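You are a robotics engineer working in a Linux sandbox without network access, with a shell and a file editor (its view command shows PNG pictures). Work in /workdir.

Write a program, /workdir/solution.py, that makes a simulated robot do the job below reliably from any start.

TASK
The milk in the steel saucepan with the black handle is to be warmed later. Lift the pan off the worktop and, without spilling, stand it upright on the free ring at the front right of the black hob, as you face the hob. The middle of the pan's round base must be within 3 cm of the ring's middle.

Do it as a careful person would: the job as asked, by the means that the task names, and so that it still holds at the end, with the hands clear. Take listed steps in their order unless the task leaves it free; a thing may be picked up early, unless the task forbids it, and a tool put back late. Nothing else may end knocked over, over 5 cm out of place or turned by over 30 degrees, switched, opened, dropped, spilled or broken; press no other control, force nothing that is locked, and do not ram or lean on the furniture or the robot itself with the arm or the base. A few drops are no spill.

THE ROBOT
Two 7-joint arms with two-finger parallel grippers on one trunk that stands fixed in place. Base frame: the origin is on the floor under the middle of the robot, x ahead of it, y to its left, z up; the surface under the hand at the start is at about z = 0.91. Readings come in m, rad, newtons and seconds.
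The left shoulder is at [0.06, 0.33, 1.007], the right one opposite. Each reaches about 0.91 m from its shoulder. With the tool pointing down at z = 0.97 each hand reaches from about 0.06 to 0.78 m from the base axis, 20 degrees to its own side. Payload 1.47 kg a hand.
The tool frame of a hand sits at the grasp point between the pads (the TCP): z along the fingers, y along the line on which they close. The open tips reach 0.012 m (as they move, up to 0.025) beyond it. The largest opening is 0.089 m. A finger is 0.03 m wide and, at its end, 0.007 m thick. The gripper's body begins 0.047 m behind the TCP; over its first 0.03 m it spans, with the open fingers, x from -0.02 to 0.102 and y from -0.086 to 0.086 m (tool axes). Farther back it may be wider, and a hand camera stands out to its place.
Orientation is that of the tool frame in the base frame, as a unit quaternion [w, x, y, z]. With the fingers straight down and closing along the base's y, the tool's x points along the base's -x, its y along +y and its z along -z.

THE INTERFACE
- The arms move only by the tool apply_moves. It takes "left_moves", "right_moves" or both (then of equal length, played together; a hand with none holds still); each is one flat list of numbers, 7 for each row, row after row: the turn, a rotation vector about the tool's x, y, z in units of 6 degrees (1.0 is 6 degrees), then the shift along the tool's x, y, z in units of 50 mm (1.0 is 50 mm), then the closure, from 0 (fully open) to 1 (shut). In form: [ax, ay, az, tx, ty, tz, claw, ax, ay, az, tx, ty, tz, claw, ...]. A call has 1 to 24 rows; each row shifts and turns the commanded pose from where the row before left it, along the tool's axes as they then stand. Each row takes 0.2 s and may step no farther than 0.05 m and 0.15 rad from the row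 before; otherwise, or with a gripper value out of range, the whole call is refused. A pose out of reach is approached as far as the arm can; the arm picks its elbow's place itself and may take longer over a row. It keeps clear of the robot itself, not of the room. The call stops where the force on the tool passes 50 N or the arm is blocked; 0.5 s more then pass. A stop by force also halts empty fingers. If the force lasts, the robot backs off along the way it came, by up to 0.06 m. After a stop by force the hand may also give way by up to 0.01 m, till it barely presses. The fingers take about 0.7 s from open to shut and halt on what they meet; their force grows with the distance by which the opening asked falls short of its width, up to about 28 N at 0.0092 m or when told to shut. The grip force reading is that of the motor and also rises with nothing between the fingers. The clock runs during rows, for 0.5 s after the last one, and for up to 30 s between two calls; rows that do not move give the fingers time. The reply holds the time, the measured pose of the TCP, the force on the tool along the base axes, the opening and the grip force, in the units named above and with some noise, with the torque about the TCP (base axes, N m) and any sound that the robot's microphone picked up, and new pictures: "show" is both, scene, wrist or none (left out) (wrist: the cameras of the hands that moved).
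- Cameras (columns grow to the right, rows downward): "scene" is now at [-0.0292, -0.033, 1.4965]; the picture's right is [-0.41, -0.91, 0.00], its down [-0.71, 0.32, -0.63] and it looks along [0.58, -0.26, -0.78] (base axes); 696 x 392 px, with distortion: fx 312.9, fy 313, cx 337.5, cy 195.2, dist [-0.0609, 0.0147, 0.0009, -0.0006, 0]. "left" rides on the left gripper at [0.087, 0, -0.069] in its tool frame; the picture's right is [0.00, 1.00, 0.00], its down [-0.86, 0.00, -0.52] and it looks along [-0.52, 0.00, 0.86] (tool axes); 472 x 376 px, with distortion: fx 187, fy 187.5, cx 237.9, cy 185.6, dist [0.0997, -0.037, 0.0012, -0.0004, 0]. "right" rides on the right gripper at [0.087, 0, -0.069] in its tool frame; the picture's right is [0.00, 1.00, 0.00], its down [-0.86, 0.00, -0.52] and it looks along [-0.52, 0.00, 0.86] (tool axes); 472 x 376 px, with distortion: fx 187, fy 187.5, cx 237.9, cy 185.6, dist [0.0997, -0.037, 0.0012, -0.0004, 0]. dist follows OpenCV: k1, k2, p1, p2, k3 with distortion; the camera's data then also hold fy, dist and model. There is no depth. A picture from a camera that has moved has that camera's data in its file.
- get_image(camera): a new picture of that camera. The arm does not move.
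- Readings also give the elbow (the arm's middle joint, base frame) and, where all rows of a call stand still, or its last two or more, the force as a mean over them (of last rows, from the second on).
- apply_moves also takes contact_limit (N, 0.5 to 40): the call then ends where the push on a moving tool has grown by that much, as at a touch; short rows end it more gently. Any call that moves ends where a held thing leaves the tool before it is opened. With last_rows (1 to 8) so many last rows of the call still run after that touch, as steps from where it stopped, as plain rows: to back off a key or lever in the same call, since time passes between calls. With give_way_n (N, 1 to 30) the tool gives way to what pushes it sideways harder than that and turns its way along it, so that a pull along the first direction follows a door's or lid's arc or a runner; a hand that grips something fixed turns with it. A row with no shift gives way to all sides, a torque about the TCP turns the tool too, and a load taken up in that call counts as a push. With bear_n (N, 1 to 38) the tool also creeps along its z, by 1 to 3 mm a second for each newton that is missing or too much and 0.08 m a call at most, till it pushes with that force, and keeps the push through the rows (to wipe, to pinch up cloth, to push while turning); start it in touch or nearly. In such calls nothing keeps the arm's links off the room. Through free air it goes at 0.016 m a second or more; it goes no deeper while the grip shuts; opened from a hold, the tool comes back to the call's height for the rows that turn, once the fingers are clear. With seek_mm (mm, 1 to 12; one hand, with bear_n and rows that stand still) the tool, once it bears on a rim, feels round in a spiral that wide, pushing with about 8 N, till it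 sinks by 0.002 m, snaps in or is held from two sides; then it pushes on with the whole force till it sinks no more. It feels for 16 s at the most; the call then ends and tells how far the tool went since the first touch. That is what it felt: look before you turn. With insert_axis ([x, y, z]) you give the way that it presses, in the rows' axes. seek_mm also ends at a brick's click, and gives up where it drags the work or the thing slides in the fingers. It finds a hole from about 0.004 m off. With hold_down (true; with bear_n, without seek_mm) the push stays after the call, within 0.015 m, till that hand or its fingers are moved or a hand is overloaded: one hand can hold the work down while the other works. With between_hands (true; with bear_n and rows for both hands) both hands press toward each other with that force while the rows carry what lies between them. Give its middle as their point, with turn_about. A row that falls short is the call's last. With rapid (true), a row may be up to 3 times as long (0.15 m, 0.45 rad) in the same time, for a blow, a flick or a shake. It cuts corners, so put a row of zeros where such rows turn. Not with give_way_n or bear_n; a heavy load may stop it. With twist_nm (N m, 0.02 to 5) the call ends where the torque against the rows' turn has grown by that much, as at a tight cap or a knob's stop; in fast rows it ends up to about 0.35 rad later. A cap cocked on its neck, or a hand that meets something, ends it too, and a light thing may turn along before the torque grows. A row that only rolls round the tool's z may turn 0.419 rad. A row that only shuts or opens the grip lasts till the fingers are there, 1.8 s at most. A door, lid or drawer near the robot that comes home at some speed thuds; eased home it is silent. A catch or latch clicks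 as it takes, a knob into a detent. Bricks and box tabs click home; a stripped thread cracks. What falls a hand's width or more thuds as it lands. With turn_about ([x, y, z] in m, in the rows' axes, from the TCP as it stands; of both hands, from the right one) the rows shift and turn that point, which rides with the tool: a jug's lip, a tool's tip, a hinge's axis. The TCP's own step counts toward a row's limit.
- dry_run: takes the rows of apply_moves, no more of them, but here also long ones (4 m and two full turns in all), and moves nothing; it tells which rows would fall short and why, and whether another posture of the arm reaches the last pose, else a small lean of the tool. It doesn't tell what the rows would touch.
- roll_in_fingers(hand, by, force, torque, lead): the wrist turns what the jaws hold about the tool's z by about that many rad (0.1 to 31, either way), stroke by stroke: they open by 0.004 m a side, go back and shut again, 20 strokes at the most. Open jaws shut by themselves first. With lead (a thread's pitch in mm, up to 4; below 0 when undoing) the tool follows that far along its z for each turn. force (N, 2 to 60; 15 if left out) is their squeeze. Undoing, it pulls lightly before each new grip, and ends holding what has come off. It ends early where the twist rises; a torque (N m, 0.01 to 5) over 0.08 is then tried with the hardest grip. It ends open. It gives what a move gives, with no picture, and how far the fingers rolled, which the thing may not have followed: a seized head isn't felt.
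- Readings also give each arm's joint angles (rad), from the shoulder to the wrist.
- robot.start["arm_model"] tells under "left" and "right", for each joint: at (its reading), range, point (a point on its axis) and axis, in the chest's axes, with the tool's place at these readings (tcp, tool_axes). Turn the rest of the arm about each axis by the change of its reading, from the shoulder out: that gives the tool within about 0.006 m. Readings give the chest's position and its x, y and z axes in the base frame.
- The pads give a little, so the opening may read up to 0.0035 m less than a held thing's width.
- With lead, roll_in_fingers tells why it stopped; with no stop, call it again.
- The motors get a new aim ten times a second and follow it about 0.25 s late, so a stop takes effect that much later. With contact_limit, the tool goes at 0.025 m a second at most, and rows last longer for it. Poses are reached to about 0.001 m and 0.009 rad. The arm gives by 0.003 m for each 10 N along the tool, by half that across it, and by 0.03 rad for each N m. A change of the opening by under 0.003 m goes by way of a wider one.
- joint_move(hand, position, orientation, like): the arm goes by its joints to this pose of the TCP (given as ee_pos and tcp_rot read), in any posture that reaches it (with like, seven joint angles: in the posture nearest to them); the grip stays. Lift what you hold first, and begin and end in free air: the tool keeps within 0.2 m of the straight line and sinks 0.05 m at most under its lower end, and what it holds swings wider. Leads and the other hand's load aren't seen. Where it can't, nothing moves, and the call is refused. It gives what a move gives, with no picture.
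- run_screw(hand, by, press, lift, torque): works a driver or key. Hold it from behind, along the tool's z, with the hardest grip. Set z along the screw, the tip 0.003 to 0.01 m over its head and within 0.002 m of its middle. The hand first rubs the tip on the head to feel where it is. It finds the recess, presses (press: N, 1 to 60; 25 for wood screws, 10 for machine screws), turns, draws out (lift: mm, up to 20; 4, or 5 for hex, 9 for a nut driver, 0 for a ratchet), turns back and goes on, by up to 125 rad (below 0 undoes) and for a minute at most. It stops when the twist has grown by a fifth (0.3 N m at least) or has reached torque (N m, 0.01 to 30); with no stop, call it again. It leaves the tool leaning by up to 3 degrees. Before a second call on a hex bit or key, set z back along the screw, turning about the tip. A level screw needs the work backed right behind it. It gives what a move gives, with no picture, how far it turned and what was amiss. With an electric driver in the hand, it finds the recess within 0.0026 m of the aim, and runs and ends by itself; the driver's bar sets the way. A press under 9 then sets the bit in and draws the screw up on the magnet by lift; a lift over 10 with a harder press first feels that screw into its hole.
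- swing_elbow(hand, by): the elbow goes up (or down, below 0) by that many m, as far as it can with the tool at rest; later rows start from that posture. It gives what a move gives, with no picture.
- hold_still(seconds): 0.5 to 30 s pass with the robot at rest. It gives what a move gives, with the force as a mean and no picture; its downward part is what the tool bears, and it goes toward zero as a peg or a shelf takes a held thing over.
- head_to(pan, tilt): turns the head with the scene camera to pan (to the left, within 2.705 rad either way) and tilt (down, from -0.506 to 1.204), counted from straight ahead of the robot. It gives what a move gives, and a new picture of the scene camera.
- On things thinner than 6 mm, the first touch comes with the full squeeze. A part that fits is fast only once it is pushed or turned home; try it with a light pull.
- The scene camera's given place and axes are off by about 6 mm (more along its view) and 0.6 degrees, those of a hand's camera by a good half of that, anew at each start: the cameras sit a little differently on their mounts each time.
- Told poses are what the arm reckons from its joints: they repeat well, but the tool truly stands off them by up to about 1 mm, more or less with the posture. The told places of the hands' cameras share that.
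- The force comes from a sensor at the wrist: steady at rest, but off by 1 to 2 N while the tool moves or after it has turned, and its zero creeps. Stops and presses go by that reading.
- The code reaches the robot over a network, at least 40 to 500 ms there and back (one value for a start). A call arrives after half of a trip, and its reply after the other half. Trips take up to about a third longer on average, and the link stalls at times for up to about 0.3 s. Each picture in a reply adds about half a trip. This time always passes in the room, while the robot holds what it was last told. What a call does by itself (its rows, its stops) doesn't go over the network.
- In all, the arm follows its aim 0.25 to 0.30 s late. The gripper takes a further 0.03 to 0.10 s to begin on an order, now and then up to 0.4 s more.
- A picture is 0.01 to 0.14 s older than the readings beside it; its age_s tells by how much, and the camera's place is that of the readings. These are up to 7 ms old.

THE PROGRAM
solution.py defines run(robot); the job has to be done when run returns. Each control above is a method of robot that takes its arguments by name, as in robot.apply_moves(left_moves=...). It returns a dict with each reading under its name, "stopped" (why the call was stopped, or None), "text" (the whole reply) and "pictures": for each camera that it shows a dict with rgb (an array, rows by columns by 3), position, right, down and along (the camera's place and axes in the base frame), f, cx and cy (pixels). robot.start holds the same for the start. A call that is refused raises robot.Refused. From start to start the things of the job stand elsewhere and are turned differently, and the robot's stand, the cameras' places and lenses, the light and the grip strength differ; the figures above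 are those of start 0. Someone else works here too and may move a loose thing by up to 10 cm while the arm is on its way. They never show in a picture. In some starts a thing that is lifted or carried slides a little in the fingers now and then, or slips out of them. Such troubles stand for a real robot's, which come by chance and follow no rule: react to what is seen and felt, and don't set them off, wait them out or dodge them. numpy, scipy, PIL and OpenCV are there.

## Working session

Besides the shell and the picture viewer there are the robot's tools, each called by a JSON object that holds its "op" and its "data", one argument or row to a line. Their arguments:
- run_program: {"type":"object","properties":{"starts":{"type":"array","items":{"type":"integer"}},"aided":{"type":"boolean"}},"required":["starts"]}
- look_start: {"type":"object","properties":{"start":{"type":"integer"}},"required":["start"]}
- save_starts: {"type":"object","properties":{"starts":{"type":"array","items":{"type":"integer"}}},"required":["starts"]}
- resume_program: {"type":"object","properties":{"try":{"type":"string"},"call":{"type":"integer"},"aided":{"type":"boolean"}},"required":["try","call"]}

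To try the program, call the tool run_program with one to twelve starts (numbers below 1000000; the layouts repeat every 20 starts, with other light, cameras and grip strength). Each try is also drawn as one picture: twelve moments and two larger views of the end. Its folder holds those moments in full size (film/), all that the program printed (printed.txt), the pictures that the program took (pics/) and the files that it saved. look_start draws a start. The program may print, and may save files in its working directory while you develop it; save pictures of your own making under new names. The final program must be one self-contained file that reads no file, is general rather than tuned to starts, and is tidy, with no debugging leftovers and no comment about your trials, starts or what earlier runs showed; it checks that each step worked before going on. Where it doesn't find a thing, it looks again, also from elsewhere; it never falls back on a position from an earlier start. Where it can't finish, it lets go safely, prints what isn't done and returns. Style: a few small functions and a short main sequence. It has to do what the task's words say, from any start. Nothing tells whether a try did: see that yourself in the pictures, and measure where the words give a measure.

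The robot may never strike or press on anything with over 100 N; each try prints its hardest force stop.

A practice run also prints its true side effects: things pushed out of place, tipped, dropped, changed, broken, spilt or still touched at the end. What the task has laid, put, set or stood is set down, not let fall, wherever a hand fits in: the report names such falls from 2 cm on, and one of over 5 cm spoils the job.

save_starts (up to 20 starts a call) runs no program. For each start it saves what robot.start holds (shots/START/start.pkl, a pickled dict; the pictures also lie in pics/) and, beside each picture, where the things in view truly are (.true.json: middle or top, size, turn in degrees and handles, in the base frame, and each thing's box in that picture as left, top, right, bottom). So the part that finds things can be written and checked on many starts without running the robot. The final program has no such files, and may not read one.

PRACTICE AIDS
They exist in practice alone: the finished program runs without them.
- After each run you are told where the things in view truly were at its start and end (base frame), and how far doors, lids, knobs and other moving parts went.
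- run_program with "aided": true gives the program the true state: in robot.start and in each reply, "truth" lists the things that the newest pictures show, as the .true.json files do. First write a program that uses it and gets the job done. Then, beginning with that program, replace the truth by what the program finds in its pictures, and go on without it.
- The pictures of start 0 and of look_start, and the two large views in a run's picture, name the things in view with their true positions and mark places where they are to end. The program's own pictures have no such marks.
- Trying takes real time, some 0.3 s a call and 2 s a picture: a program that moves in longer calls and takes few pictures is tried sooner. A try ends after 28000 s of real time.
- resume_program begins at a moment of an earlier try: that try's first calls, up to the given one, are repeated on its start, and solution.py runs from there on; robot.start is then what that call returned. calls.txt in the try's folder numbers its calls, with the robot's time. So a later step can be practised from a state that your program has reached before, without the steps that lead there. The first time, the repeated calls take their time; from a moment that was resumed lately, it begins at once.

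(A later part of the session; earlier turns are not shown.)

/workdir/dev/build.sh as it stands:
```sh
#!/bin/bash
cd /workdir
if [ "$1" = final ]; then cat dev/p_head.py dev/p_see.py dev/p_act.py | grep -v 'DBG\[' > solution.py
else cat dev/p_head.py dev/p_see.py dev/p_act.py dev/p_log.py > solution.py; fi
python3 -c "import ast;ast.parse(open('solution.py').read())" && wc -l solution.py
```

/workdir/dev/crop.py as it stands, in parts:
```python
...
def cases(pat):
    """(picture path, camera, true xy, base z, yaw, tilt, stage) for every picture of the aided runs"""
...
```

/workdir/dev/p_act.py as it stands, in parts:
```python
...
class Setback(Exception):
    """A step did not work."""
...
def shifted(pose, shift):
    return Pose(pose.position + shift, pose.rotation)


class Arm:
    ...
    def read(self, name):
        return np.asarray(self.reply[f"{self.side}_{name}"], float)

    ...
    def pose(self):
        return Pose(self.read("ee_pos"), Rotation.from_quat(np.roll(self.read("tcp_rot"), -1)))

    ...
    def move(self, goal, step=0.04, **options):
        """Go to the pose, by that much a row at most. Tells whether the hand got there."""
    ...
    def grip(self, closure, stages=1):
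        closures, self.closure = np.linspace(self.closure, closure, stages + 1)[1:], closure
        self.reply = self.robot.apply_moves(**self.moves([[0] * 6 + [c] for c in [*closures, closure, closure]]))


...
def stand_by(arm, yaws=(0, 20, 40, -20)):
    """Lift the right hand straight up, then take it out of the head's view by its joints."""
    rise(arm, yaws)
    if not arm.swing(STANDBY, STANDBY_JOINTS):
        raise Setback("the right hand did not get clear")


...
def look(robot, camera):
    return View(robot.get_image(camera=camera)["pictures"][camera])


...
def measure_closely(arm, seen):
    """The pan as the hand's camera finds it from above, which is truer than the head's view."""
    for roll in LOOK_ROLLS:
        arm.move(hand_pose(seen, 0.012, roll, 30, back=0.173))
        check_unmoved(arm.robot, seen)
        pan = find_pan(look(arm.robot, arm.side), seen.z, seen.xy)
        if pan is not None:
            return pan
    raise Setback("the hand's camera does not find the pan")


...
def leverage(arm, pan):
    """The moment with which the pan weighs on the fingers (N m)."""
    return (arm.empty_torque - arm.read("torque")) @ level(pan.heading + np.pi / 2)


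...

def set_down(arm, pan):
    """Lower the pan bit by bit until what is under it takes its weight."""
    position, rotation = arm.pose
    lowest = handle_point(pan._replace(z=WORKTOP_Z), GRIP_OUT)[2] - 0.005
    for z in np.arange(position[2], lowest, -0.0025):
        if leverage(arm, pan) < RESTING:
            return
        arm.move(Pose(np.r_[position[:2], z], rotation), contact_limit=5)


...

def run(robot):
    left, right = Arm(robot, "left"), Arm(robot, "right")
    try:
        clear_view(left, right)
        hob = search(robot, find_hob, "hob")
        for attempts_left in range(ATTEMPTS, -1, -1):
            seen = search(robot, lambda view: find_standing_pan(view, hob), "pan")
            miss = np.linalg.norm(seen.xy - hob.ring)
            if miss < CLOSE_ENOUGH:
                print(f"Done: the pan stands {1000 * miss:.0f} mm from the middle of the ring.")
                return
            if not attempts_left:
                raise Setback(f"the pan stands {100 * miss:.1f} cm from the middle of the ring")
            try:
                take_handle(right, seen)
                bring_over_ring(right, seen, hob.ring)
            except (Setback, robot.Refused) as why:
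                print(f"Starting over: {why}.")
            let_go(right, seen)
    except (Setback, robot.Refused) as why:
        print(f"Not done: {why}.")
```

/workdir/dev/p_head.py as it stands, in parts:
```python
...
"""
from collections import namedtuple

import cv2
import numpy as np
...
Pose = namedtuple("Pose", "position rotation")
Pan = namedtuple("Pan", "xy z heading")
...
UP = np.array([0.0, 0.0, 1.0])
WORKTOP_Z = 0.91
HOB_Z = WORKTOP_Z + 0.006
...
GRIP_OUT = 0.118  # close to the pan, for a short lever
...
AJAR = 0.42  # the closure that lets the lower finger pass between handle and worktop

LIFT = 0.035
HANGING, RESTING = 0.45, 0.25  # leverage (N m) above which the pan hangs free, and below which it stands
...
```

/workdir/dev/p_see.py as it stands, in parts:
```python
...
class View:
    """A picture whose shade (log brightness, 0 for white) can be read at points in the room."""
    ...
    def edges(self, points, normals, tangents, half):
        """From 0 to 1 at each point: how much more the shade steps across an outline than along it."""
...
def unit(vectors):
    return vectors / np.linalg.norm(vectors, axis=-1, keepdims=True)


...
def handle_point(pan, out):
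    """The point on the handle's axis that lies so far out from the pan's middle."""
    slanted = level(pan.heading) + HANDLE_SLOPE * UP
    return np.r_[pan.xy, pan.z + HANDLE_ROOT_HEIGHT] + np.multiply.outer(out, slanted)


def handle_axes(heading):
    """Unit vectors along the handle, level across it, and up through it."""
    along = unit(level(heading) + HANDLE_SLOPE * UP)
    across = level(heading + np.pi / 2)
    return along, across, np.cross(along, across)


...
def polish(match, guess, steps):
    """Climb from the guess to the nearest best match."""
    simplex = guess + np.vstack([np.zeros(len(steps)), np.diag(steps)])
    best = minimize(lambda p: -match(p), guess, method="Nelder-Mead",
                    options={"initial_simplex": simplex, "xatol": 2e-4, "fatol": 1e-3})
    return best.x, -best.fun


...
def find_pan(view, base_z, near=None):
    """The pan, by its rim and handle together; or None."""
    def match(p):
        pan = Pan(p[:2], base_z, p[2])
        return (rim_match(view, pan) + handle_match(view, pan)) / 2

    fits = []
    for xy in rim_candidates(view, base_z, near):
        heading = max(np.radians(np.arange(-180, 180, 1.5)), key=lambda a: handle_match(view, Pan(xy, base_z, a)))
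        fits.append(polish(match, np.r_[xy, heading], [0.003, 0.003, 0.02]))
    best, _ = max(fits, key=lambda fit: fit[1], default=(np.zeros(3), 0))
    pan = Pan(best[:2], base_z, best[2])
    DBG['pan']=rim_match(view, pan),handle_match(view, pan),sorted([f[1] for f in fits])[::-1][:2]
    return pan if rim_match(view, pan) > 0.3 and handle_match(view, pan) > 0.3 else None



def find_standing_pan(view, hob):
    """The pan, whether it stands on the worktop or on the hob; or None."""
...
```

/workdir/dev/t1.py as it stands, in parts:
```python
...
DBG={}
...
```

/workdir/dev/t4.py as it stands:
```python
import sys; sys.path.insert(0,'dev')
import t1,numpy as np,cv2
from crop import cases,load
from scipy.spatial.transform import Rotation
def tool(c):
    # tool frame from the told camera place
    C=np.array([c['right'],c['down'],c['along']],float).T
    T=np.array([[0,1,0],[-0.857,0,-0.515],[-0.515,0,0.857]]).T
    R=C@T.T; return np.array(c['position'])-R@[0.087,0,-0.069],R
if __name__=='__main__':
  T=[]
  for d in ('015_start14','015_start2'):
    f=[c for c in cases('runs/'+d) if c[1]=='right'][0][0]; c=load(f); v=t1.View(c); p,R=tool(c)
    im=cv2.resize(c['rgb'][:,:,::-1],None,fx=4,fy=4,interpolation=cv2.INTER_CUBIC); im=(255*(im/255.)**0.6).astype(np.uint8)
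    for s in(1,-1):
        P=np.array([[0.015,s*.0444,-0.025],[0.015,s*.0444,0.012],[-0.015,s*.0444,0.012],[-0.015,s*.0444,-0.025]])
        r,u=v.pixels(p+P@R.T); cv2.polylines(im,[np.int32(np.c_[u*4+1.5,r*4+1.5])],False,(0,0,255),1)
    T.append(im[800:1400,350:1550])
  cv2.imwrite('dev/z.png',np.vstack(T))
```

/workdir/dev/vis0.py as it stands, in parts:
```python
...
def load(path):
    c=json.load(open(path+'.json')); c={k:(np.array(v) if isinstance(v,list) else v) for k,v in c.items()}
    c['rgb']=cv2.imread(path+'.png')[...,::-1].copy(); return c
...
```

```bash
cd /workdir; python3 - <<'E'
h=open('dev/p_head.py').read()
h=h.replace('from collections import namedtuple\n','from collections import namedtuple\nfrom itertools import product\n')
h=h.replace('''LIFT = 0.035''','''# The end and the far edge of a pad, as the hand's camera sees them (tool frame, fingers shut).
PAD_CORNERS = np.array([[0.015, 0, 0.012], [-0.015, 0, 0.012], [-0.015, 0, -0.02]])

LIFT = 0.035''')
open('dev/p_head.py','w').write(h)
s=open('dev/p_see.py').read()
s=s.replace('''> 0.3 else None



def find_standing''','''> 0.3 else None


def find_standing''')
s=s.rstrip()+'''


def pads_match(view, hand, gap):
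    """How well the picture shows the hand's two pads there, from 0 to 1."""
    corners = hand.position + np.array([hand.rotation.apply(PAD_CORNERS + [0, y, 0]) for y in (gap / 2, -gap / 2)])
    points, tangents = np.linspace(corners[:, :-1], corners[:, 1:], 12)[1:-1], unit(np.diff(corners, axis=1))
    return view.edges(points, unit(np.cross(tangents, points - view.eye)), tangents, 0.5).mean()


def true_up(view, hand, gap):
    """The hand camera's view, with the error of its mount taken out by where the pads show."""
    def match(shift):
        return pads_match(view, Pose(hand.position - shift, hand.rotation), gap)

    guess = max(product(np.linspace(-0.009, 0.009, 13), repeat=3), key=match)
    shift, best = polish(match, np.array(guess), [0.001] * 3)
    DBG['pads']=best,shift*1000
    return View({**view.camera, "position": view.eye + shift}) if best > 0.4 else view

'''
open('dev/p_see.py','w').write(s)
a=open('dev/p_act.py').read()
a=a.replace('''        pan = find_pan(look(arm.robot, arm.side), seen.z, seen.xy)
''','''        arm.reply = arm.robot.hold_still(seconds=0.5)
        view = true_up(look(arm.robot, arm.side), arm.pose, arm.read("finger_gap"))
        pan = find_pan(view, seen.z, seen.xy)
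''')
i=a.index('def set_down'); j=a.index('def run(')
a=a[:i]+'''def at_handle_height(pose, pan, base_z):
    """The pose at the height of the handle when the pan stands upright at base_z."""
    return Pose(np.r_[pose.position[:2], handle_point(pan._replace(z=base_z), GRIP_OUT)[2]], pose.rotation)


def set_down(arm, pan):
    """Lower the pan bit by bit until it stands, open slowly, and follow the handle down if it sinks."""
    start = arm.pose
    depth = start.position[2] - at_handle_height(start, pan, WORKTOP_Z).position[2]
    for down in np.arange(0.0025, depth + 0.005, 0.0025):
        if leverage(arm, pan) < RESTING:
            break
        arm.move(shifted(start, -down * UP), contact_limit=5)
    arm.grip(AJAR, stages=6)
    level_with_handle = at_handle_height(start, pan, HOB_Z)
    if arm.pose.position[2] > level_with_handle.position[2]:
        arm.move(level_with_handle, step=0.004, contact_limit=5)


def draw_back(arm, pan):
    """Slide the fingers square off the handle, more steeply if the elbow cannot fold far enough."""
    start = arm.pose
    aside = -0.075 * (handle_axes(pan.heading)[1] - 0.15 * UP)
    backs = [Pose(start.position + aside, start.rotation * Rotation.from_euler("x", pitch, degrees=True))
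             for pitch in (0, 15, 30)]
    arm.move(next(filter(arm.can_reach, backs), backs[0]), step=0.02)
    if np.linalg.norm(arm.pose.position - start.position) < 0.045:
        raise Setback("the hand cannot get away from the handle")


def let_go(arm, pan):
    """Set down whatever is held and take the hand away."""
    if arm.closure > AJAR and arm.read("finger_gap") > 0.008:
        set_down(arm, pan)
    if arm.closure > 0:
        draw_back(arm, pan)
    stand_by(arm, (20, 40, 0, -20))
    arm.grip(0.0)


'''+a[j:]
open('dev/p_act.py','w').write(a)
E
dev/build.sh; cat > dev/t6.py <<'E'
import sys,time; sys.path.insert(0,'dev')
from t1 import *
from t4 import tool
from crop import cases,load
for pat in sys.argv[1:]:
  for f,cam,xy,z,yaw,tilt,st in cases(pat):
    if cam!='right': continue
    pic=load(f); p0,R=tool(pic); t=time.time(); v=true_up(View(pic),Pose(p0,Rotation.from_matrix(R)),0.0888); t=time.time()-t
    p=find_pan(v,round(z,3),xy); print(f[5:],'%.1fs'%t,round(DBG['pads'][0],2),np.round(R.T@DBG['pads'][1],1),np.round((handle_point(p,0.118)-handle_point(Pan(xy,0.91,yaw),0.118))[:2]*1e3,1))
E
python3 dev/t6.py 'runs/013*' 'runs/015_start1*' 'runs/015_start3'
```

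```text
569 solution.py
013_start13/pics/010_right 1.4s 0.64 [-3.   1.   4.8] [-1.  -2.9]
013_start18/pics/010_right 1.5s 0.67 [0.4 0.7 3. ] [-0.  -3.2]
013_start4/pics/010_right 1.0s 0.67 [-1.1  1.   4.3] [-0.  -0.1]
013_start4/pics/044_right 0.9s 0.59 [-1.1  1.   3.3] [3.2 4.6]
015_start10/pics/010_right 1.0s 0.61 [ 1.6 -1.2 -0.5] [-1.5 -0.9]
015_start11/pics/010_right 0.9s 0.53 [ 3.3  1.6 -1.6] [ 0.3 -0.8]
015_start12/pics/010_right 0.8s 0.64 [-2.6 -1.4 -2.2] [-1.7  0.5]
015_start14/pics/010_right 0.9s 0.6 [-1.1  4.9  0.3] [-2.5 -0.8]
015_start15/pics/010_right 0.8s 0.61 [ 3.5  3.2 -4. ] [-0.4 -2.8]
015_start3/pics/010_right 0.9s 0.55 [ 1.4  2.7 -6.9] [-0.5 -1.7]
```

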